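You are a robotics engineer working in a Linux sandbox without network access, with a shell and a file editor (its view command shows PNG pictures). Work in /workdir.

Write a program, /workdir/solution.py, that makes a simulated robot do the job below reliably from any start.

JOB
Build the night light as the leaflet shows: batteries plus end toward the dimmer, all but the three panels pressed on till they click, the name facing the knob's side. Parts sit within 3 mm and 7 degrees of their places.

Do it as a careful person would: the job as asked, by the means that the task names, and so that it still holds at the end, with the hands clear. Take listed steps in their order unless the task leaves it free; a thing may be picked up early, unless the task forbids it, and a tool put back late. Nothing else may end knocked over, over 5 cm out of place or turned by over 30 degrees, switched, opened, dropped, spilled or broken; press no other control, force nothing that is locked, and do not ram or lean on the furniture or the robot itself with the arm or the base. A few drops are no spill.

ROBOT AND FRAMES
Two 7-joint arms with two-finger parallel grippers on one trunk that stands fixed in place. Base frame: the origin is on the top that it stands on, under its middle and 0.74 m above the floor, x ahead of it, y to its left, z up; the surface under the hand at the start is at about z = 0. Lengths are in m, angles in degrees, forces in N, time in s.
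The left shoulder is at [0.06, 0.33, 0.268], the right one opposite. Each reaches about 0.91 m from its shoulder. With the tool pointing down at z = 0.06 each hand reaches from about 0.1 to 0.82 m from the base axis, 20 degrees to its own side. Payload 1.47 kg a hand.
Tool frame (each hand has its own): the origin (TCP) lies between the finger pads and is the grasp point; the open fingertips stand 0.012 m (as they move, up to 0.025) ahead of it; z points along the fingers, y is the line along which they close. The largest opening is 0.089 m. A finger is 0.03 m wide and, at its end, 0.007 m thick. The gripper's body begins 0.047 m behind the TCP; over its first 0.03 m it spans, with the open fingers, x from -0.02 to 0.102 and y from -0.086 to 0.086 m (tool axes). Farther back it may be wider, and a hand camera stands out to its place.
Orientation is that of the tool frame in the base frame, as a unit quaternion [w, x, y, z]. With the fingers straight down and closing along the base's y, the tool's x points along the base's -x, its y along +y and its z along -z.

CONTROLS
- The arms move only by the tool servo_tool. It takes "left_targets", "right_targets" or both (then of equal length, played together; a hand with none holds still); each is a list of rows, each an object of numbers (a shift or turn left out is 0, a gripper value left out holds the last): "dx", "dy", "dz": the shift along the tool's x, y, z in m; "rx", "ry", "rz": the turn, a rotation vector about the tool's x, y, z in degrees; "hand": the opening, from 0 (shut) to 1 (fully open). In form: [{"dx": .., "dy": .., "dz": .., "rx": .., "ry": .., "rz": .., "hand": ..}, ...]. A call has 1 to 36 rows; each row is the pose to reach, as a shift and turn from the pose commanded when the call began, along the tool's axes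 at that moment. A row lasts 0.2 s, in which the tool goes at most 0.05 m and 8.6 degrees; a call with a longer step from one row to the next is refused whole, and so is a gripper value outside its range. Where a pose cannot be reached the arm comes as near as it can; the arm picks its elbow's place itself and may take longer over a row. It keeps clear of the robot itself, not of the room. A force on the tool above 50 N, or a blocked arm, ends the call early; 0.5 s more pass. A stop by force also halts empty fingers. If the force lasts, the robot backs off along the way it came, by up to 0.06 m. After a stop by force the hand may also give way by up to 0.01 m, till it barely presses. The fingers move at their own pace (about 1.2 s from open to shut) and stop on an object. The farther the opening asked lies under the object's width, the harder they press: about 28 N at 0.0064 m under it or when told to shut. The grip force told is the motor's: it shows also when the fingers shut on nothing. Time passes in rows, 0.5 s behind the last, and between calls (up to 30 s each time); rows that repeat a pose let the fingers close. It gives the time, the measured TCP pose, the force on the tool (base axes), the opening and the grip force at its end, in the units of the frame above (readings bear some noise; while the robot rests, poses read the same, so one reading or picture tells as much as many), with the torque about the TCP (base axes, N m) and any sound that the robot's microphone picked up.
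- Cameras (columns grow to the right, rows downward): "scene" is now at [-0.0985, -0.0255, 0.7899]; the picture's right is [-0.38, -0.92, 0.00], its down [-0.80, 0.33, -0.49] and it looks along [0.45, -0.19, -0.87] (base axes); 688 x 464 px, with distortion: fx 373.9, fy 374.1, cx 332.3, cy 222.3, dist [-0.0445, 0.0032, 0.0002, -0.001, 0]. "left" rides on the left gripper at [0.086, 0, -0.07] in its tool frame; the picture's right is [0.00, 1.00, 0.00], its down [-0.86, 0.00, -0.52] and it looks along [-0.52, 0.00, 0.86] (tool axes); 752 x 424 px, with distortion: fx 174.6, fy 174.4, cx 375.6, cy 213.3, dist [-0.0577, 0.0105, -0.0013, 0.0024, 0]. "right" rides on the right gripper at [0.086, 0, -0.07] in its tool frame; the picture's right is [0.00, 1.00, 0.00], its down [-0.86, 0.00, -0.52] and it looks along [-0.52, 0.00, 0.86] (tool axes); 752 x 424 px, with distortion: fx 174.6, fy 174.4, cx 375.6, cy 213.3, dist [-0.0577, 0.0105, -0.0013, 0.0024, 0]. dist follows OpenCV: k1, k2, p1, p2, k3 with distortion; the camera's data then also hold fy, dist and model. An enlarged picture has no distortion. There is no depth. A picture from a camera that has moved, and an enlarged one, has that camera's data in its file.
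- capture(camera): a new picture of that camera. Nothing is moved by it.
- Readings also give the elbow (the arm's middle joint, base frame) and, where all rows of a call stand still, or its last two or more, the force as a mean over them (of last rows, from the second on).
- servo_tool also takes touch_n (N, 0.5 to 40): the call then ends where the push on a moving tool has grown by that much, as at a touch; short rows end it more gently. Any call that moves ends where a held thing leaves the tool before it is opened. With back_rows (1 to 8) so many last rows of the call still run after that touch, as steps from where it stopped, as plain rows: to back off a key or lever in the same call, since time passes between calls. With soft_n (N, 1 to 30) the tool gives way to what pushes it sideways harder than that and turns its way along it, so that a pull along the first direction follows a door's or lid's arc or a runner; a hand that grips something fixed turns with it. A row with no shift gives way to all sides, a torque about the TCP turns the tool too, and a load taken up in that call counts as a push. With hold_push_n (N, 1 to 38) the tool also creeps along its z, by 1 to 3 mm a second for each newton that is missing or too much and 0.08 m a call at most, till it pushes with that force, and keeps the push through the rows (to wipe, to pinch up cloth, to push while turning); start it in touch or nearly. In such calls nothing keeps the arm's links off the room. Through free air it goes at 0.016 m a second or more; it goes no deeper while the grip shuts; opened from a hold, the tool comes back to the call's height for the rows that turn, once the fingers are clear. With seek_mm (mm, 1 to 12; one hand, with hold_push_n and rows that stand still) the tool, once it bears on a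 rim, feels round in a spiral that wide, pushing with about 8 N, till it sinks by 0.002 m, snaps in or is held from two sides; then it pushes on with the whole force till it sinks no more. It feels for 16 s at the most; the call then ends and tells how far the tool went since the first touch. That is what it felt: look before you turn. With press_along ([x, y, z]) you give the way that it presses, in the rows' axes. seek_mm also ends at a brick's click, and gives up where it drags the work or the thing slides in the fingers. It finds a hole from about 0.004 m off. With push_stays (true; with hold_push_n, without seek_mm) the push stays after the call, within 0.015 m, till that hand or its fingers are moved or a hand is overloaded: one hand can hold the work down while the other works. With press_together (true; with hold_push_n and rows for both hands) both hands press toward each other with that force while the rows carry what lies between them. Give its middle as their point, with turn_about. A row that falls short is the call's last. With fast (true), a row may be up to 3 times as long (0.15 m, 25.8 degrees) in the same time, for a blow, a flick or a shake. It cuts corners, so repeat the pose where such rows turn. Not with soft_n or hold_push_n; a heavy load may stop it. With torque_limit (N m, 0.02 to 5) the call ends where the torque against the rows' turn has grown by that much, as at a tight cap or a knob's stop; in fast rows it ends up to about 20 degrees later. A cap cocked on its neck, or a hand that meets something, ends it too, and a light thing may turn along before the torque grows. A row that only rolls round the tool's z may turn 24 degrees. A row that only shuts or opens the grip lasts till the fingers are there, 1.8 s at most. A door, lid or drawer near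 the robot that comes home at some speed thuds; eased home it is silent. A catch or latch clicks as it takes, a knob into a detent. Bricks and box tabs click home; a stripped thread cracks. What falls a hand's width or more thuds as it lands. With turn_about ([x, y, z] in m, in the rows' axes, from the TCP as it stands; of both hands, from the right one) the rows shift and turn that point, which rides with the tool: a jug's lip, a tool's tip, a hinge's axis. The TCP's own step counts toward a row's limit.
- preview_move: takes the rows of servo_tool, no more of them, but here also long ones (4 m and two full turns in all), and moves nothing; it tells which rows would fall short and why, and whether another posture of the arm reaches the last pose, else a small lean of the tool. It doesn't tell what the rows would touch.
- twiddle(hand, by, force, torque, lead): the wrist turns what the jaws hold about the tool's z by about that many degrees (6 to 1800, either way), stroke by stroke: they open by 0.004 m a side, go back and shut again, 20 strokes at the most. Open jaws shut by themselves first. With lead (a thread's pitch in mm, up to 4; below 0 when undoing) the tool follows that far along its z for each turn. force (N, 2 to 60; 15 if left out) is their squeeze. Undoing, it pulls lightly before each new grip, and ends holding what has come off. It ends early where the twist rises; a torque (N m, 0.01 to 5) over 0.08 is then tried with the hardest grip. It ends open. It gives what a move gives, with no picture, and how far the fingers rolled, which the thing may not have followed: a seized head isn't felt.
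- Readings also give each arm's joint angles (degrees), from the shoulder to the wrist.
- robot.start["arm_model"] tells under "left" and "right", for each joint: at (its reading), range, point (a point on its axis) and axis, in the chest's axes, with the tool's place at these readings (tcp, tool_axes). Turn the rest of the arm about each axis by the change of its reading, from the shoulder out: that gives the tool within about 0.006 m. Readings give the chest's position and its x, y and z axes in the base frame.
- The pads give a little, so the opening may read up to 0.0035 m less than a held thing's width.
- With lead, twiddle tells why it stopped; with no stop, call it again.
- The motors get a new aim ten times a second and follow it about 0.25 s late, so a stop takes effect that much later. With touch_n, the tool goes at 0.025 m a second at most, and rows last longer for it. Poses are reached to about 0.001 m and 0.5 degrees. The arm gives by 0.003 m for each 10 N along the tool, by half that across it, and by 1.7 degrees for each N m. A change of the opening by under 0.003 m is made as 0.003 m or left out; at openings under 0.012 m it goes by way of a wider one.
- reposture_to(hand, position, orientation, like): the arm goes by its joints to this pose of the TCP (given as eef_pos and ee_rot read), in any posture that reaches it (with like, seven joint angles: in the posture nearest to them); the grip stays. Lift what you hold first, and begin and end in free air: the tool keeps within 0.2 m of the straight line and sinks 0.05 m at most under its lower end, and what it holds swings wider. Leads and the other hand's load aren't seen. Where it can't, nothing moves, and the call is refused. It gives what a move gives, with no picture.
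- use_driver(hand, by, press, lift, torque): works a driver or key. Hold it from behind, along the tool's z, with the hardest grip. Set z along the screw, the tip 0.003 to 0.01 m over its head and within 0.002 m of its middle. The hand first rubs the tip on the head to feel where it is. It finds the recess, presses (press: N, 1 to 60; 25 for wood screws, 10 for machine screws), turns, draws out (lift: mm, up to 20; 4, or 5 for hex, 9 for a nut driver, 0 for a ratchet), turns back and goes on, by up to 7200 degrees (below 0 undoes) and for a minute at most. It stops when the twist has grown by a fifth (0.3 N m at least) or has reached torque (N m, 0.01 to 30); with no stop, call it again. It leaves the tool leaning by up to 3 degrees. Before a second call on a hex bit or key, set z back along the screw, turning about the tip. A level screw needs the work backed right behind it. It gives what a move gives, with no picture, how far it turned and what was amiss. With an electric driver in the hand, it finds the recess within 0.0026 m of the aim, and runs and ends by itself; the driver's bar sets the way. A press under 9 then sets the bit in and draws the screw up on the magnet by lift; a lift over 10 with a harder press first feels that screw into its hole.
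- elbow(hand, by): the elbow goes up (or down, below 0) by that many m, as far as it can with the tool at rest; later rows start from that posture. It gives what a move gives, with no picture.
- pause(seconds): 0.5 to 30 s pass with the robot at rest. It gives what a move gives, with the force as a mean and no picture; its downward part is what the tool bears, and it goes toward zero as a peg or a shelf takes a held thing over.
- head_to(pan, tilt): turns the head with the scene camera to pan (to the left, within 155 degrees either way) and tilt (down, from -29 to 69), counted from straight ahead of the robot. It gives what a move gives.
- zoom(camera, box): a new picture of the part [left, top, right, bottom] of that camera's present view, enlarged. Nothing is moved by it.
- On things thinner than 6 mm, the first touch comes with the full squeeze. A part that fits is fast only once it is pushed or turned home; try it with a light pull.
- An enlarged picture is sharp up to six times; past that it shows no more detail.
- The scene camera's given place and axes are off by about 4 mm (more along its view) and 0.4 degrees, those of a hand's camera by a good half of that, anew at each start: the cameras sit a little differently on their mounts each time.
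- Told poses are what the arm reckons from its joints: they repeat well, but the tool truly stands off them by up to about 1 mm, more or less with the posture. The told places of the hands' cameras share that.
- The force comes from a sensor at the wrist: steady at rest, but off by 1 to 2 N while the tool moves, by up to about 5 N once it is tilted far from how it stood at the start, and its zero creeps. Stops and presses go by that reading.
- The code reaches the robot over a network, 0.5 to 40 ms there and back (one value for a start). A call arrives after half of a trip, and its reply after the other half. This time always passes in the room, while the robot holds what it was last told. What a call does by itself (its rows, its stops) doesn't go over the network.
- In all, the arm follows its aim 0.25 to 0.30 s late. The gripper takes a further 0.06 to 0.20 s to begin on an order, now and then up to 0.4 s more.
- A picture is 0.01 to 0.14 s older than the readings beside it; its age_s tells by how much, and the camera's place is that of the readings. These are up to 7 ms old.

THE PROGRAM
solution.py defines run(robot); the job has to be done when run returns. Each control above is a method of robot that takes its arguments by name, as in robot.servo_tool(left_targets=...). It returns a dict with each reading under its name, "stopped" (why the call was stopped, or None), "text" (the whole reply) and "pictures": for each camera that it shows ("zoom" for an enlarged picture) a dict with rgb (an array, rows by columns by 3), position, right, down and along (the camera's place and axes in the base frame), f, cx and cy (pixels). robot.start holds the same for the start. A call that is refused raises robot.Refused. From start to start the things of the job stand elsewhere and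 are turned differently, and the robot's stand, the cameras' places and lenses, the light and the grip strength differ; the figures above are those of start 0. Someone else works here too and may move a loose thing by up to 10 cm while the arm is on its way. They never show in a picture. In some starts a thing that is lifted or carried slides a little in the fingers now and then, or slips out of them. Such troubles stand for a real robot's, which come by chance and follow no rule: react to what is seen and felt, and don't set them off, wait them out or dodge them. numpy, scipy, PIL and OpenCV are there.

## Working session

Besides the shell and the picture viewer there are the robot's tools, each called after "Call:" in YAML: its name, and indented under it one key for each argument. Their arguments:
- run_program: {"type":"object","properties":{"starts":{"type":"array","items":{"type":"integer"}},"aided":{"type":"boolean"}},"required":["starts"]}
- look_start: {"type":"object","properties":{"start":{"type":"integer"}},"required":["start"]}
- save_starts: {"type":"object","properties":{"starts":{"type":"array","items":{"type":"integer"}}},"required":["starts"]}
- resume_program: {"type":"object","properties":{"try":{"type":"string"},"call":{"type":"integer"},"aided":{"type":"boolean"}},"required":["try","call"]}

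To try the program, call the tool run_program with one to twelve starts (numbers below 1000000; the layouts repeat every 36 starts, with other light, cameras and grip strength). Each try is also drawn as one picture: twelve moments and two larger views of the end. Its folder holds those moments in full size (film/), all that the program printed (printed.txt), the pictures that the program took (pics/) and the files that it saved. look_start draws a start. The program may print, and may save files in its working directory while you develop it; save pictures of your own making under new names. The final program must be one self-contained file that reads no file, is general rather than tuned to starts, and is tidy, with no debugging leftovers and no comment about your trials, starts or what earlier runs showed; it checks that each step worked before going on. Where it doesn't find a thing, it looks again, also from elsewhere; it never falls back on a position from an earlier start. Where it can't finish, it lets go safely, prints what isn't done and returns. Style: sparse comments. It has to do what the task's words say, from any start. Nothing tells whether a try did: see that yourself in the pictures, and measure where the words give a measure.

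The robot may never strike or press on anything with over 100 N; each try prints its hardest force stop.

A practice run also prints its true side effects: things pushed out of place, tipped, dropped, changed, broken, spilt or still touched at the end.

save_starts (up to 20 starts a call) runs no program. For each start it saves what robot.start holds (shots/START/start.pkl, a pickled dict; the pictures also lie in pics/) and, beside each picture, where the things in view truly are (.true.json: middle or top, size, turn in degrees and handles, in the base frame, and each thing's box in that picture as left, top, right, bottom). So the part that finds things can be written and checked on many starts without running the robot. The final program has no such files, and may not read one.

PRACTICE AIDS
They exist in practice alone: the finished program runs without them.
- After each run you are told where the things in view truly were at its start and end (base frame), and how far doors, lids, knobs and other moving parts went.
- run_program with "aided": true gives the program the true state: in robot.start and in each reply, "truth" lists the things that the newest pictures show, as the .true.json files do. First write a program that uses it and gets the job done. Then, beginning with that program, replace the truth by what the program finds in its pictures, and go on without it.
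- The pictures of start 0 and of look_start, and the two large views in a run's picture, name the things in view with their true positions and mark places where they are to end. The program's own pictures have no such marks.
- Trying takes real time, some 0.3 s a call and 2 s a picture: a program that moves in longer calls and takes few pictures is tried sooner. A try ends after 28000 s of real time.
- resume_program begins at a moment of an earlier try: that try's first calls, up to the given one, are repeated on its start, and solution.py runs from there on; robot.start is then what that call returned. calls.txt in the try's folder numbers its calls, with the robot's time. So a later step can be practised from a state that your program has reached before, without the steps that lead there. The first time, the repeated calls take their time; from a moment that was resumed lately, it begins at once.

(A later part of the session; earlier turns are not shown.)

```bash
cd /workdir; cat src/c_arms.py src/d_parts.py
```

```text
# ---------------------------------------------------------------- the arms' kinematics and bulk

HANDS = ("left", "right")
DOWN = np.diag([-1.0, 1.0, -1.0])
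JOINT_REACH = np.array([0.5, 0.5, 0.35, 0.4, 0.25, 0.25, 0.1])


def pointing_down(xyz, yaw):
    """The tool pose whose camera looks toward yaw."""
    return frame(xyz, turn("z", yaw) @ DOWN)


def tip_lead(opening):
    """How far the fingertips stand ahead of the TCP."""
    return np.sqrt(0.055 ** 2 - (opening / 2 - 0.009) ** 2) - 0.0299


def chain(first, last=None, count=1):
    return np.linspace(first, first if last is None else last, count) * MM


def hand_balls(opening):
    """Balls (x, y, z, radius) in the tool frame that cover the hand behind its fingers."""
    half, back = opening / 2 / MM, (tip_lead(opening) - tip_lead(0.018)) / MM
    balls = [chain((86, 0, -72, 22)), chain((68, 0, -92, 12), (42, 0, -125, 12), 3),
             chain((-45, 0, -105, 27)), chain((0, 0, -105, 40), (0, 0, -145, 46), 2)]
    for side in (-1, 1):
        balls += [chain((0, side * 27, -72, 28), (0, side * 24, -110, 34), 2),
                  chain((0, side * (half + 10), back - 26, 16), (0, side * (half + 27), back - 50, 16), 2),
                  chain((0, side * (half / 2 + 42), back / 2 - 80, 16))]
    return np.vstack(balls)


def finger_balls(opening):
    half, tip = opening / 2 / MM, tip_lead(opening) / MM
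    pads = [(x, 3.5, z, 4 + z / 10) for x in (-10, 0, 10) for z in (4, 14, 26)] + [(0, 8, 17, 7), (0, 8, 28, 7)]
    return np.array([(x, side * (half + y), tip - z, radius) for x, y, z, radius in pads for side in (-1, 1)]) * MM


# By link, in mm from the shoulder of the upright left arm; the right arm is its mirror image.
ARM_BALLS = [
    (0, chain((0, 0, -245, 68), (0, 0, -140, 52), 3)),
    (1, chain((0, 15, -75, 54), (0, 40, 0, 54), 2)),
    (2, chain((0, -25, 0, 50))), (2, chain((0, -80, 0, 50), (0, -65, 110, 50), 3)),
    (2, chain((0, 0, 115, 50), (0, 0, 190, 50), 2)),
    (3, chain((10, -25, 245, 56))), (3, chain((52, -30, 293, 48), (52, 20, 293, 48), 2)),
    (4, chain((52, 72, 293, 48), (-20, 55, 380, 46), 3)),
    (4, chain((-20, 0, 380, 48), (-25, 0, 480, 46), 3)),
    (5, chain((-25, 50, 525, 36))), (5, chain((-25, 75, 580, 34), (-25, 65, 636, 42), 2)),
    (6, chain((-25, -5, 636, 50))), (6, chain((-101, 0, 620, 46), (-101, 0, 700, 44), 2)),
]
MAST_BALLS = np.vstack([chain((-15, 0, 25, 52)), chain((50, 0, 100, 30), (-70, 0, 100, 36), 4),
                        chain((-25, 0, 140, 26), (-140, 0, 720, 26), 16), chain((-130, 0, 790, 80))])


def spun(axis, angles):
    """Rotation matrices about one axis, or one axis each, by angles in radians."""
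    return Rotation.from_rotvec(axis * angles[:, None]).as_matrix()


class Arm:
    def __init__(self, model, chest):
        self.range = np.radians(model["range"])
        self.points, self.axes = np.add(model["point"], chest), unit(np.array(model["axis"]))
        upright = self.links(-np.radians([model["at"]]))[0]
        self.points = np.array([apply(T, p) for T, p in zip(upright, self.points)])
        self.axes = np.array([T[:3, :3] @ a for T, a in zip(upright, self.axes)])
        tool_axes = Rotation.from_matrix(np.transpose(model["tool_axes"])).as_matrix()
        self.tool = upright[7] @ frame(np.add(model["tcp"], chest), tool_axes)
        self.shoulder = self.points[1]
        self.ball_link = np.concatenate([[link] * len(balls) for link, balls in ARM_BALLS])
        balls = np.vstack([balls for _, balls in ARM_BALLS])
        self.sense = np.sign(self.axes[0, 2])
        self.ball_centre, self.ball_radius = self.shoulder + balls[:, :3] * (1, -self.sense, 1), balls[:, 3]

    def links(self, q):
        """For postures q (n by 7, radians): how the eight links have moved from standing upright."""
        T = np.tile(np.eye(4), (len(q), 8, 1, 1))
        for i, (point, axis) in enumerate(zip(self.points, self.axes)):
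            T[:, i + 1, :3, :3] = spun(axis, q[:, i])
            T[:, i + 1, :3, 3] = point - T[:, i + 1, :3, :3] @ point
            T[:, i + 1] = T[:, i] @ T[:, i + 1]
        return T

    def tool_at(self, q):
        return self.links(np.atleast_2d(q))[:, 7] @ self.tool

    def balls(self, q):
        T = self.links(np.atleast_2d(q))[:, self.ball_link]
        return np.einsum("nkij,kj->nki", T[..., :3, :3], self.ball_centre) + T[..., :3, 3]

    def postures(self, tool, rolls=np.radians(np.arange(-172, 173, 2.0))):
        """Every posture within the joints' ranges that has the tool there and its last joint at one of rolls."""
        shoulder, elbow, wrist, flange = self.points[[1, 3, 4, 6]]
        moved = tool @ inv(self.tool)
        link6 = moved[:3, :3] @ spun(self.axes[6], -rolls)
        reach = apply(moved, flange) + link6 @ (wrist - flange) - shoulder
        upper, fore = elbow - shoulder, wrist - elbow
        lengths = np.linalg.norm(upper), np.linalg.norm(fore)
        cosine = (dots(reach, reach) - lengths[0] ** 2 - lengths[1] ** 2) / (2 * np.prod(lengths))
        bend = np.arccos(np.clip(cosine, -1, 1)) + np.arctan2(upper[0], upper[2]) - np.arctan2(fore[0], fore[2])
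        link4 = spun(self.axes[3], bend)
        bent, line = unit(upper + link4 @ fore), unit(reach)
        swung = spun(unit(np.cross(bent, line)), np.arccos(np.clip(dots(bent, line), -1, 1)))
        a, b = swung @ link4 @ self.axes[4], link6 @ self.axes[5]
        fixed = dots(a, line) * dots(b, line)
        by_cos, by_sin = dots(a, b) - fixed, dots(np.cross(line, a), b)
        ratio = -fixed / np.maximum(np.hypot(by_cos, by_sin), 1e-9)
        real, sense, found = (np.abs(cosine) < 0.995) & (np.abs(ratio) <= 1), self.sense, []
        for side, lean in itertools.product((-1, 1), repeat=2):
            U = spun(line, np.arctan2(by_sin, by_cos) + side * np.arccos(np.clip(ratio, -1, 1))) @ swung
            W = np.swapaxes(U @ link4, 1, 2) @ link6
            found.append(np.c_[sense * np.arctan2(lean * U[:, 1, 2], lean * U[:, 0, 2]),
                               lean * np.arccos(np.clip(U[:, 2, 2], -1, 1)),
                               sense * np.arctan2(lean * U[:, 2, 1], -lean * U[:, 2, 0]), bend,
                               sense * np.arctan2(-W[:, 0, 1], W[:, 1, 1]),
                               np.arctan2(-W[:, 2, 0], W[:, 2, 2]), rolls][real])
        q = np.vstack(found)
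        return q[np.all((q > self.range[:, 0] + 0.03) & (q < self.range[:, 1] - 0.03), 1)]


# ---------------------------------------------------------------- the things of the job
# Each has its origin under its middle. On the base x points to the dimmer and -y to the knob's side.

CELL_PLACES, CELL_ROW, SLOT_ROW, DIMMER = (-60.1, 1.95), -11, 13, (68, -11)
SLOTS = {"moon": (-64, 27.4), "name": (0, 51.4), "star": (64, 19.4)}
CELLS, PANELS = ("first battery", "second battery"), ("star", "moon", "name")
GAUGED = ("knob", *PANELS)
ORDER = (*CELLS, "strip", "cover", "knob", *PANELS)
THINGS = ("base", "stand", "board", "cover", "strip", *PANELS, *CELLS, "knob")
LYING = frame((0, 0, 7 * MM), turn("y", 90))
UPRIGHT = frame(rotation=turn("x", 90))
TABLE_SIZE = np.array([0.85, 1.4])
SHEET = frame((0, -95 * MM, 2 * MM), turn("x", 62))


def base_solids():
    solids = [block("black", 0, 0, 196, 58, 2.1, 6.45, pitch=3), block("black", 0, 0, 186, 48, 6, 12.65, edges=False)]
    for x in (-60, 60):
        solids += [post("skip", x, SLOT_ROW, 2.3, 12, 22.5, 12, edges=False)]
    for x in CELL_PLACES:
        for kind, dx in (("steel", -27.72), ("brass", 27.72)):
            solids += [block(kind, x + dx, CELL_ROW, 1.6, 9.6, 26.1, 26.4, pitch=1.5),
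                       block("skip", x + dx, CELL_ROW, 1.7, 9.7, 12, 26.1, edges=False)]
        for dx, length, width in ((-9.53, 3, 0.9), (9.53, 3.3, 0.9), (9.53, 0.9, 3.3)):
            solids += [block("print", x + dx, CELL_ROW, length, width, 12.65, 12.7, pitch=1)]
        solids += [block("black", x + dx, CELL_ROW + dy, 6, 3, 12, 25, edges=False)
                   for dx in (-17.5, 17.5) for dy in (-8.9, 8.9)]
    return solids + [post("black", *DIMMER, 7.9, 12, 24.25, edges=False), post("steel", *DIMMER, 8.08, 24.25, 24.55),
                     post("skip", *DIMMER, 4.6, 24.55, 43.5, 12, edges=False),
                     post("skip", *DIMMER, 3.1, 43.5, 52, 12, edges=False)]


def cell_solids():
    return [post("cell", 0, 0, 7, -24.4, 10.25, 32, place=LYING), post("white", 0, 0, 7, 10.25, 24.4, 32, place=LYING),
            post("skip", 0, 0, 2.5, 24.4, 25.7, 8, place=LYING, edges=False)]


def strip_solids():
    return [block("white", 0, 0, 156, 14, 0, 13.2)] + [
        block("led", 14 * i, 0, 4.35, 4.35, 13.2, 13.6, pitch=1.5) for i in range(-5, 6)] + [
        post("hole", x, 0, 2.5, -0.02, 0, 16) for x in (-60, 60)]


def cover_solids():
    return [block("wood", 0, 0, 196, 58, 0, 36, pitch=3), post("hole", *DIMMER, 5.6, 36, 36.02)] + [
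        block("hole", x, SLOT_ROW, length, 5, 36, 36.02, pitch=1.5) for x, length in SLOTS.values()]


def knob_solids():
    return [post("black", 0, 0, 10.7, 0, 8, 36, pitch=1.5), post("steel", 0, 0, 10.5, 8, 17, 36)]


def panel_solids(kind, slot, outlines):
    tab = rectangle(0.7 - slot / 2, slot / 2 - 0.7, 0, 12)
    return [Solid(kind, outline, -2, 2, UPRIGHT) for outline in [tab, *outlines]]


def star_outlines():
    inner, outer = circle(0, 56, 11.85, 5, 54), circle(0, 56, 24.7, 5, 90)
    return [[(-12.8, 12), (12.8, 12), (6.6, 39), (-6.6, 39)], rectangle(-6.6, 6.6, 39, 50), inner] + [
        [inner[i], outer[i], inner[(i + 1) % 5]] for i in range(5)]


SOLIDS = {
    "base": base_solids(), **dict.fromkeys(CELLS, cell_solids()), "strip": strip_solids(),
    "cover": cover_solids(), "knob": knob_solids(),
    "star": panel_solids("pink", SLOTS["star"][1], star_outlines()),
    "name": panel_solids("sky", SLOTS["name"][1], [[(-35.7, 12), (35.7, 12), *circle(0, 74.2, 35.7, 19, 0, 180)]]),
    "moon": panel_solids("yellow", SLOTS["moon"][1], [[(-17, 12), (17, 12), (8.5, 38), (-8.5, 38)], circle(0, 59.1, 22.85, 32)]),
    "stand": [block("wood", 0, 0, 260, 50, 0, 16.5, pitch=4)],
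    "board": [block("wood", 0, 0, 90, 100, 0, 6, pitch=4)],
    "leaflet": [block("skip", 0, 148.5, 420, 297, -2, 0, place=SHEET, edges=False)], "table": [],
}


# The bare shapes by which the two long parts are seen when they are not the right way up.
PLAIN = {"cover": SOLIDS["cover"][:1], "strip": [block("metal", 0, 0, 156, 14, 0, 13.2)]}


def finger_solids(opening):
    """The pad, core and outer step of both fingers in the tool frame; the links behind them are skipped."""
    half, tip = opening / 2 / MM, tip_lead(opening) / MM
    pieces = (("black", -14.5, 13.26, 0, 2.3, -35.6, -0.9), ("black", -13.5, 15.7, 2.2, 7.02, -37, -1.9),
              ("black", -8, 7.63, 6, 13.98, -37, -10.9), ("skip", -19, 19, 4, 45, -70, -35),
              ("skip", -19, 19, -4, 5, -70, -34))
    return [Solid(kind, rectangle(x0, x1, *sorted((side * (half + y0), side * (half + y1)))), tip + z0, tip + z1,
                  pitch=1.5, edges=kind != "skip") for side in (-1, 1) for kind, x0, x1, y0, y1, z0, z1 in pieces]


def hand_solids(opening):
    """Generous shapes of what a hand's camera sees of the hand."""
    half, tip = opening / 2 / MM, tip_lead(opening) / MM
    pieces = ((-16, 16.5, -0.3, 8, tip - 39, tip), (-9, 9, 0, 15, tip - 39, tip - 9.5),
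              (-20, 20, 2, 23, tip - 50, tip - 29), (-20, 20, -half / 2 + 2, 52, -70, tip - 47))
    return [block("skip", 0, 0, 46, 130, -80, -43, edges=False)] + [
        Solid("skip", rectangle(x0, x1, *sorted((side * (half + y0), side * (half + y1)))), z0, z1, edges=False)
        for side in (-1, 1) for x0, x1, y0, y1, z0, z1 in pieces]


def box(length, width, z0, z1, x=0, y=0, place=np.eye(4)):
    """A box given in mm, as the pose of its middle and its half sizes."""
    return place @ frame(np.array([x, y, (z0 + z1) / 2]) * MM), np.array([length, width, z1 - z0]) / 2 * MM


SHAFT = box(9, 9, 0, 52, *DIMMER)
# The table's boxes are the two walls of its corner and the room kept for what stands in its far corners.
BULK = {
    "base": [box(196, 58, 0, 13), box(16, 16, 0, 25, *DIMMER), SHAFT, *(box(5, 5, 0, 22.5, x, SLOT_ROW) for x in (-60, 60)),
             *(box(14, 21, 0, 25.5, x + dx, CELL_ROW) for x in CELL_PLACES for dx in (-21.5, 21.5))],
    **dict.fromkeys(CELLS, [box(51, 14, 0, 14)]),
    "strip": [box(156, 14, 0, 13.2)], "cover": [box(196, 58, 0, 36)], "knob": [box(21, 21, 0, 17)],
    "star": [box(48, 4, 0, 81)], "name": [box(72, 4, 0, 110)], "moon": [box(46, 4, 0, 82)],
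    "stand": [box(260, 50, 0, 17)], "board": [box(90, 100, 0, 6)],
    "leaflet": [box(420, 297, -40, 0, y=148.5, place=SHEET), box(420, 60, 0, 265, y=70)],
    "table": [box(1000, 4000, -740, 2500, x=925), box(4000, 1000, -740, 2500, y=1270),
              box(230, 260, 0, 130, 310, 570), box(230, 260, 0, 170, 310, -570)],
}


def seat(x, y, z):
    return frame(np.array([x, y, z]) * MM)


SEATS = {
    "base": seat(0, 0, 0),
    **{name: seat(x, CELL_ROW, 17) for name, x in zip(CELLS, CELL_PLACES)},
    "strip": seat(0, SLOT_ROW, 17.2), "cover": seat(0, 0, 8), "knob": seat(*DIMMER, 45),
    **{name: seat(SLOTS[name][0], SLOT_ROW, 32) for name in PANELS},
}


def tipped(degrees, height):
    return frame((0, 0, height * MM), turn("x", degrees))


def resting(name, *turns):
    """Poses in which a part that is turned like that lies on the table, with its middle over the origin."""
    middle, half = BULK[name][0]
    return [frame(np.abs(spin[2]) @ half * UP, spin) @ inv(middle) for spin in itertools.starmap(turn, turns)]


# How each thing stands when it is laid out or has landed well, and roughly how else the small ones may fall.
STANDING = {**dict.fromkeys(SOLIDS, [tipped(0, 0)]), **dict.fromkeys(CELLS, [tipped(0, 6), tipped(0, 0)]),
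            **dict.fromkeys(PANELS, [tipped(0, 5)]), "knob": [tipped(0, 0), tipped(0, 16.5), tipped(0, 44)]}
FALLEN = {**dict.fromkeys(CELLS, [tipped(0, 12), tipped(0, 22)]), "knob": [tipped(90, 11), tipped(90, 55), tipped(180, 17)]}
# How a part can be set on the table, in stages that lead to its seat: a long part is turned over by way of its end.
RESTS = {
    **{name: [resting(name, ("x", 0))] for name in CELLS},
    **{name: [resting(name, ("x", 90), ("x", -90))] for name in PANELS},
    **{name: [resting(name, ("x", 0)), resting(name, ("y", 90), ("y", -90)), resting(name, ("x", 90), ("x", -90), ("x", 180))]
       for name in PLAIN},
    "knob": [resting("knob", ("x", degrees)) for degrees in (0, 90, 180)],
}


def middle_of(name, pose):
    return (pose @ BULK[name][0][0])[:3, 3]


def corners_of(name, pose, margin=0.0):
    signs = np.array(list(itertools.product((-1, 1), repeat=3)))
    return np.vstack([apply(pose @ place, signs * (half + margin)) for place, half in BULK[name]])


def lowest(solids, pose):
    return min(apply(pose, solid.corners)[:, 2].min() for solid in solids)


def stands(name, pose):
    return pose[2, 2] > 0.9999 and any(abs(pose[2, 3] - rest[2, 3]) < 0.5 * MM for rest in STANDING[name])


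def holder_of(name, pose):
    """The board or stand that the part is in, if any."""
    if not stands(name, pose) or pose[2, 3] < MM:
        return None
    return "board" if name in CELLS else "stand" if name in PANELS else None
```

```bash
cd /workdir; cat src/e_room.py src/f_body.py
```

```text
# ---------------------------------------------------------------- planning free ways

LEAST_ROOM, ENOUGH_ROOM, TRAVEL_HEIGHT = 0.004, 0.02, 0.13
# The robot itself refuses to come closer than this to its other arm and to the same arm.
ARMS_APART, LINKS_APART = 0.018, 0.01
Column = namedtuple("Column", "merit hand posture opening balls")


def other(hand):
    return HANDS[1 - HANDS.index(hand)]


def balls_round(name):
    """Balls that cover a part, in its own frame."""
    pose, half = BULK[name][0]
    cell = max(2 * half.min(), 0.012)
    counts = np.ceil(2 * half / cell - 0.1).astype(int)
    grid = itertools.product(*[((np.arange(n) + 0.5) / n * 2 - 1) * h for n, h in zip(counts, half)])
    centres = apply(pose, list(grid))
    return np.c_[centres, np.full(len(centres), 0.85 * np.linalg.norm(half / counts))]


def ball_gaps(centres, radii, other_centres, other_radii):
    """For each posture, the least gap between two sets of balls."""
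    squares = dots(centres, centres)[..., None] + dots(other_centres, other_centres)[..., None, :]
    squares = squares - 2 * centres @ np.swapaxes(other_centres, -1, -2)
    return (np.sqrt(np.maximum(squares, 0)) - radii[:, None] - other_radii).min((1, 2))


def box_gaps(centres, radii, boxes):
    gaps = np.full(len(centres), 1.0)
    for pose, half in boxes:
        out = np.abs(apply(inv(pose), centres)) - half
        distance = np.linalg.norm(np.maximum(out, 0), axis=-1) + np.minimum(out.max(-1), 0)
        gaps = np.minimum(gaps, (distance - radii).min(1))
    return gaps


def folded(heading, lean):
    return np.radians((heading, lean, 0, 45 - lean / 2, 0, 135 - lean / 2, 0))


def awkwardness(q):
    degrees = np.degrees(np.abs(q))
    return (degrees[:, 2] + 2 * degrees[:, 4] + 12 * np.maximum(degrees[:, 6] - 156, 0)
            + 12 * np.maximum(degrees[:, 3] - 170, 0) + 6 * np.maximum(-np.degrees(q[:, 1]) - 60, 0) + 100 * (q[:, 5] < 0.1)) / 100


class Room:
    """What stands where, as far as it is known, and how clear of it an arm can move."""

    def __init__(self, arms):
        self.arms = arms
        self.poses, self.posture, self.opening = {}, {}, {}
        self.built, self.done = ["base"], []
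        self.load = dict.fromkeys(HANDS)
        self.barred = {hand: [] for hand in HANDS}
        self.random = np.random.default_rng(0)

    @property
    def anchor(self):
        """The part by which the night light is seen."""
        return "cover" if "cover" in self.built else "base"

    def seat(self, name):
        return self.poses["base"] @ SEATS[name]

    def is_seated(self, name, pose):
        """Whether a part in that pose is about where it, or its like, belongs."""
        return any(gap_between(pose, self.seat(like))[0] < 0.012 for like in ORDER if SOLIDS[like] is SOLIDS[name])

    def lies_over(self, pose, name):
        return name in self.poses and np.all(np.abs(apply(inv(self.poses[name]), pose[:3, 3])[:2]) < BULK[name][0][1][:2])

    def riders(self, name):
        """What moves along with a thing: the rest of the night light, or a holder and all in it."""
        if name == self.anchor:
            return [rider for rider in self.built if rider != name]
        holder = name in self.poses and holder_of(name, self.poses[name])
        return [rider for rider, pose in self.poses.items() if holder and rider != name and holder in (rider, holder_of(rider, pose))]

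    def note(self, name, pose):
        if name == self.anchor:
            self.poses.update({rider: pose @ inv(SEATS[name]) @ SEATS[rider] for rider in self.riders(name)})
        elif self.riders(name) and holder_of(name, pose) and gap_between(pose, self.poses[name])[1] < 30:
            move = pose @ inv(self.poses[name])
            self.poses.update({rider: move @ self.poses[rider] for rider in self.riders(name)})
        self.poses[name] = pose

    @contextlib.contextmanager
    def without(self, name):
        known = self.poses
        self.poses = {rest: pose for rest, pose in known.items() if rest != name}
        try:
            yield
        finally:
            self.poses = known

    def boxes(self, ignore=()):
        return [(pose @ piece[0], piece[1]) for name, pose in self.poses.items() for piece in BULK[name]
                if name not in ignore or piece is SHAFT]

    def travel_height(self, point):
        """How high a hand and its load have to be to get away from over point."""
        tops = [corners_of(name, pose)[:, 2].max() + 0.02 for name, pose in self.poses.items()
                if name in ORDER and np.linalg.norm((middle_of(name, pose) - point)[:2]) < 0.12]
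        return max([TRAVEL_HEIGHT, *tops])

    def climb(self, name, pose):
        """How far a part has to be raised from there to travel."""
        with self.without(name):
            return max(self.travel_height(middle_of(name, pose)) - corners_of(name, pose)[:, 2].min(), 0.04)

    def hand_bulk(self, opening, load):
        balls = [hand_balls(opening), finger_balls(opening)]
        if load:
            part = balls_round(load[0])
            balls.append(np.c_[apply(load[1], part[:, :3]), part[:, 3]])
        return np.vstack(balls)

    def bulk(self, hand, q, opening, load):
        """The centres for each posture, the radii and the link of all balls of an arm; 8 is the fingers and load."""
        arm, balls = self.arms[hand], self.hand_bulk(opening, load)
        tool = arm.tool_at(q)
        carried = balls[:, :3] @ np.swapaxes(tool[:, :3, :3], 1, 2) + tool[:, None, :3, 3]
        link = np.where(np.arange(len(balls)) < len(hand_balls(opening)), 7, 8)
        return (np.concatenate([arm.balls(q), carried], 1), np.r_[arm.ball_radius, balls[:, 3]],
                np.r_[arm.ball_link, link])

    def swept(self, hand, q, opening, load):
        centres, radii, _ = self.bulk(hand, q, opening, load)
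        return np.c_[np.vstack(centres), np.tile(radii, len(centres))]

    def standing(self, hand, load=True):
        return self.swept(hand, self.posture[hand], self.opening[hand], load and self.load[hand])

    def clearance(self, hand, q, opening, load=None, touching=None, alone=False, floor=0.0):
        """The least gap for each posture. With touching, the fingers may meet the table and those things."""
        centres, radii, link = self.bulk(hand, q, opening, load)
        robot = np.vstack([MAST_BALLS, self.standing(other(hand))[:3 if alone else None] + (0, 0, 0, ARMS_APART)])
        body, tips = (link > 1) & (link < 8), link == 8
        gaps = [ball_gaps(centres[:, link > 0], radii[link > 0], robot[:, :3], robot[:, 3]),
                box_gaps(centres[:, body], radii[body], self.boxes()),
                box_gaps(centres[:, tips], radii[tips], self.boxes(touching or ())) + (0.0055 if touching else 0),
                (centres[..., 2] - radii)[:, body if touching else link > 1].min(1) - floor]
        for far, near in ((link >= 5, link <= 2), (link >= 7, link <= 4), (link == 4, link <= 1)):
            gaps.append(ball_gaps(centres[:, far], radii[far], centres[:, near], radii[near]) - LINKS_APART)
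        return np.min(gaps, 0)

    def apart(self, hand, a, b):
        """The farthest that any part of the arm lies from its like in another posture."""
        centres = self.bulk(hand, np.array([a, b]), self.opening[hand], None)[0]
        return np.linalg.norm(centres[0] - centres[1], axis=1).max()

    def unbar(self):
        self.barred = {hand: [] for hand in HANDS}

    def is_barred(self, hand, q):
        return any(np.abs(q - barred).max() < 0.2 for barred in self.barred[hand])

    def easy_postures(self, hand, tool):
        q = self.arms[hand].postures(tool)
        cost = awkwardness(q)
        order = np.argsort(cost)
        order = order[cost[order] < 2.2]
        return q[np.r_[order[:2], order[2::3]][:9]]

    def posture_near(self, hand, tool, q):
        found = self.arms[hand].postures(tool, q[6] + np.radians(np.r_[-12:-2, -2:2:0.2, 2:13]))
        steps = found - q
        # With the upper arm upright, its first and third joints may make up for each other.
        steps[:, 2] += steps[:, 0]
        steps[:, 0] *= min(0.25 + 2 * abs(q[1]), 1)
        costs = np.abs(steps) @ (0.5, 1, 0.3, 1, 1, 1, 2)
        return found[costs.argmin()] if len(found) and np.abs(steps[costs.argmin()]).max() < 1.0 else None

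    def rest_postures(self, hand):
        """Postures with the hand high over its own shoulder."""
        inward = -90 * np.sign(self.arms[hand].shoulder[1]) * self.arms[hand].sense
        return np.array([folded(inward + swing, lean) for swing in (0, 35, -35, 70, -70)
                         for lean in (-20, -44, -8, 10) if swing <= 0 or lean <= -20])

    def rest_for(self, hand, balls):
        """The rest posture that leaves those balls the most room, and that room."""
        q = self.rest_postures(hand)
        centres, radii, _ = self.bulk(hand, q, self.opening[hand], self.load[hand])
        gaps = np.minimum(ball_gaps(centres, radii, balls[:, :3], balls[:, 3] + ARMS_APART),
                          self.clearance(hand, q, self.opening[hand], self.load[hand], alone=True))
        gaps -= [0.02 * self.is_barred(hand, posture) for posture in q]
        best = np.argmax(np.minimum(gaps, 0.04) - 0.002 * np.abs(q - self.posture[hand]) @ JOINT_REACH)
        return q[best], gaps[best]

    def column(self, hand, tool, height, opening, load=None, touching=None):
        """The best way to come straight down to tool from that much higher, or None."""
        q = self.easy_postures(hand, tool)
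        if not len(q):
            return None
        gaps = self.clearance(hand, q, opening, None, touching, alone=True)
        merits = np.minimum(gaps, ENOUGH_ROOM) - 0.004 * awkwardness(q) - 0.0005 * np.abs(q - self.posture[hand]) @ JOINT_REACH
        for i in np.argsort(-merits)[:3]:
            line = [q[i]]
            for share in (0.5, 1.0) if height else ():
                line.append(None if line[-1] is None else self.posture_near(hand, raised(tool, share * height), line[-1]))
            if gaps[i] < LEAST_ROOM or line[-1] is None or self.is_barred(hand, line[-1]):
                continue
            line = np.array(line)
            balls = self.swept(hand, line, opening, load)
            gap = min(self.rest_for(other(hand), balls)[1], *self.clearance(hand, line[-1], opening, load, alone=True),
                      *self.clearance(hand, line, opening, None, touching, alone=True))
            if gap >= LEAST_ROOM:
                return Column(merits[i] - max(min(gaps[i], ENOUGH_ROOM) - gap, 0), hand, line[-1], opening, balls)
        return None

    def straight(self, hand, *tools):
        """The least gap on straight lines from where the tool is through tools."""
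        line, here = [self.posture[hand]], self.arms[hand].tool_at(self.posture[hand])[0]
        for start, end in zip((here, *tools), tools):
            for share in (1 / 3, 2 / 3, 1):
                line.append(self.posture_near(hand, start @ twist(share * untwist(inv(start) @ end)), line[-1]))
                if line[-1] is None:
                    return -1.0
        return self.clearance(hand, np.array(line[1:]), self.opening[hand], self.load[hand]).min()

    def gap_at(self, hand, tool):
        """The least gap, but for the load, with the tool at a pose nearby."""
        q = self.posture_near(hand, tool, self.posture[hand])
        return -1.0 if q is None else self.clearance(hand, q[None], self.opening[hand], touching=self.built)[0]

    def gaps_aloft(self, hand, q):
        return self.clearance(hand, q, self.opening[hand], self.load[hand], floor=TRAVEL_HEIGHT - 0.045)

    def way(self, hand, goal):
        """Postures to pass on the way to goal, or None."""
        start, gaps = self.posture[hand], functools.partial(self.gaps_aloft, hand)
        ends = gaps(np.array([start, goal]))
        for margin in (0.03, 0.015, 0.005) if ends[1] > 0 else ():
            def free(a, b):
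                q = np.linspace(a, b, int(np.abs(b - a) @ JOINT_REACH / 0.025) + 2)
                slack = [gap - 0.002 + 0.12 * np.abs(q - end) @ JOINT_REACH for end, gap in zip((start, goal), ends)]
                return np.all(gaps(q) >= np.minimum(margin, np.minimum(*slack)))

            if free(start, goal):
                return [goal]
            for extra in (0, 40, 70):
                found = self.search(self.waypoints(hand, start, goal, extra, margin), free)
                if found:
                    return found
        return None

    def waypoints(self, hand, start, goal, extra, margin):
        """Start and goal, raised and folded postures over them, and so many random ones."""
        nodes = [start, goal]
        for q in (start, goal):
            tool = self.arms[hand].tool_at(q)[0]
            lifted = [self.posture_near(hand, raised(tool, height), q) for height in (0.05, 0.12, 0.22)]
            heading = np.clip(np.degrees(q[0] + q[2]), -165, 165)
            nodes += [posture for posture in lifted if posture is not None] + [folded(heading, -20), folded(heading, 0)]
        q = self.random.uniform(np.minimum(start, goal) - 0.5, np.maximum(start, goal) + 0.5, (160, 7))
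        q[:, 1], q[:, 3] = self.random.uniform((-0.9, 0.8), (0.8, 2.8), (160, 2)).T
        q[:, 2], q[:, 4], q[:, 5], q[:, 6] = 0, 0, np.pi - q[:, 1] - q[:, 3], np.clip(q[:, 6], -2.8, 2.8)
        q[::2] = start + self.random.uniform(0, 1, (80, 1)) * (goal - start) + self.random.normal(0, 0.35, (80, 7))
        low, high = self.arms[hand].range.T
        q = np.vstack([self.rest_postures(hand)[:1], q[np.all((q > low + 0.1) & (q < high - 0.1), 1)]])
        return np.vstack([nodes, q[self.gaps_aloft(hand, q) > margin + 0.005][:extra + 1]])

    @staticmethod
    def search(nodes, free):
        """The shortest free way from the first node to the second; its legs are checked as they are needed."""
        lengths, checked = np.abs(nodes[:, None] - nodes) @ JOINT_REACH + 0.1, set()
        for _ in range(120):
            before = shortest_path(lengths, indices=0, return_predecessors=True)[1]
            if before[1] < 0:
                break
            route = [1]
            while route[0]:
                route.insert(0, before[route[0]])
            for a, b in zip(route, route[1:]):
                if (a, b) not in checked and not free(nodes[a], nodes[b]):
                    lengths[a, b] = lengths[b, a] = 0
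                    break
                checked.add((a, b))
            else:
                return list(nodes[route[1:]])
        return None


# ---------------------------------------------------------------- moving and taking pictures

ROW_KEYS = ("dx", "dy", "dz", "rx", "ry", "rz")
FULL_OPENING = 0.089


class Trouble(Exception):
    """A step did not go as it should."""


def camera_pose(picture):
    axes = np.c_[picture["right"], picture["down"], picture["along"]]
    return frame(picture["position"], Rotation.from_matrix(axes).as_matrix())


class Body:
    """The robot's controls. Every reading is passed on to the room."""

    def __init__(self, robot):
        start = robot.start
        self.robot = robot
        self.room = Room({hand: Arm(start["arm_model"][hand], np.array(start["chest position"])) for hand in HANDS})
        self.tool, self.force, self.clicks, self.at_rest = {}, {}, 0, True
        self.read(start)

    def read(self, reply):
        for hand in HANDS:
            w, *xyz = reply[f"{hand}_ee_rot"]
            self.tool[hand] = frame(reply[f"{hand}_eef_pos"], Rotation.from_quat([*xyz, w]).as_matrix())
            self.force[hand] = np.array(reply[f"{hand}_ft_force"])
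            self.room.posture[hand] = np.radians(reply[f"{hand}_joint angles"])
            self.room.opening[hand] = reply[f"{hand}_opening"]

    def call(self, control, **arguments):
        try:
            reply = getattr(self.robot, control)(**arguments)
        except self.robot.Refused as refusal:
            raise Trouble(f"{control} was refused: {refusal}") from None
        heard = str(reply.get("heard", ""))
        self.clicks += "snap" in heard or "click" in heard
        if "left_eef_pos" in reply:
            self.read(reply)
            self.at_rest = control == "pause"
        return reply

    def shift(self, hand, change, step=0.03, touch=None):
        """Moves the tool straight by change, given in its own frame. True if a touch ended the move."""
        total = untwist(change)
        total[3:] = np.degrees(total[3:])
        count = int(max(np.linalg.norm(total[:3]) / step, np.linalg.norm(total[3:]) / 7) + 1)
        if count > 36:
            half = twist(untwist(change) / 2)
            return self.shift(hand, half, step, touch) or self.shift(hand, inv(half) @ change, step, touch)
        rows = [dict(zip(ROW_KEYS, map(float, total * (i + 1) / count))) for i in range(count)]
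        reply = self.call("servo_tool", **{f"{hand}_targets": rows}, **({"touch_n": touch} if touch else {}))
        if "out of reach" in reply["text"]:
            raise Trouble(f"the {hand} hand fell short")
        if reply["stopped"] and not (touch and "as was asked" in reply["stopped"]):
            raise Trouble(reply["stopped"])
        return bool(reply["stopped"])

    def slide(self, hand, target, step=0.03, touch=None):
        return self.shift(hand, inv(self.tool[hand]) @ target, step, touch)

    def nudge(self, hand, offset, step=0.03, touch=None):
        return self.shift(hand, frame(offset @ self.tool[hand][:3, :3]), step, touch)

    def grip(self, hand, opening):
        if abs(opening - self.room.opening[hand]) > 1.5 * MM:
            self.call("servo_tool", **{f"{hand}_targets": [{"hand": float(min(opening / FULL_OPENING, 1.0))}]})

    def reposture(self, hand, q, halvings=2):
        tool = self.room.arms[hand].tool_at(q)[0]
        x, y, z, w = Rotation.from_matrix(tool[:3, :3]).as_quat().tolist()
        try:
            reply = self.call("reposture_to", hand=hand, position=tool[:3, 3].tolist(),
                              orientation=[w, x, y, z], like=np.degrees(q).tolist())
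        except Trouble:
            if not halvings:
                raise
            self.reposture(hand, (self.room.posture[hand] + q) / 2, halvings - 1)
            return self.reposture(hand, q, halvings - 1)
        if reply["stopped"]:
            raise Trouble(reply["stopped"])
        if self.room.apart(hand, q, self.room.posture[hand]) > 0.08:
            raise Trouble(f"the {hand} arm took another posture")

    def travel(self, hand, goal):
        """Takes the arm to a posture by a free way; one that can't be reached is not planned again."""
        if self.room.apart(hand, goal, self.room.posture[hand]) < 0.004:
            return
        self.room.barred[hand].append(goal)
        way = self.room.way(hand, goal)
        if way is None:
            raise Trouble(f"the {hand} arm has no free way")
        for node in way:
            start = self.room.posture[hand]
            for q in np.linspace(start, node, int(np.max(np.abs(node - start) / (1, 1, 1, 1, 1, 1, 2))) + 2)[1:]:
                self.reposture(hand, q)
        self.room.barred[hand].pop()

    def picture(self, control, **arguments):
        if not self.at_rest:
            self.call("pause", seconds=0.5)
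        return self.call(control, **arguments)["pictures"]
```

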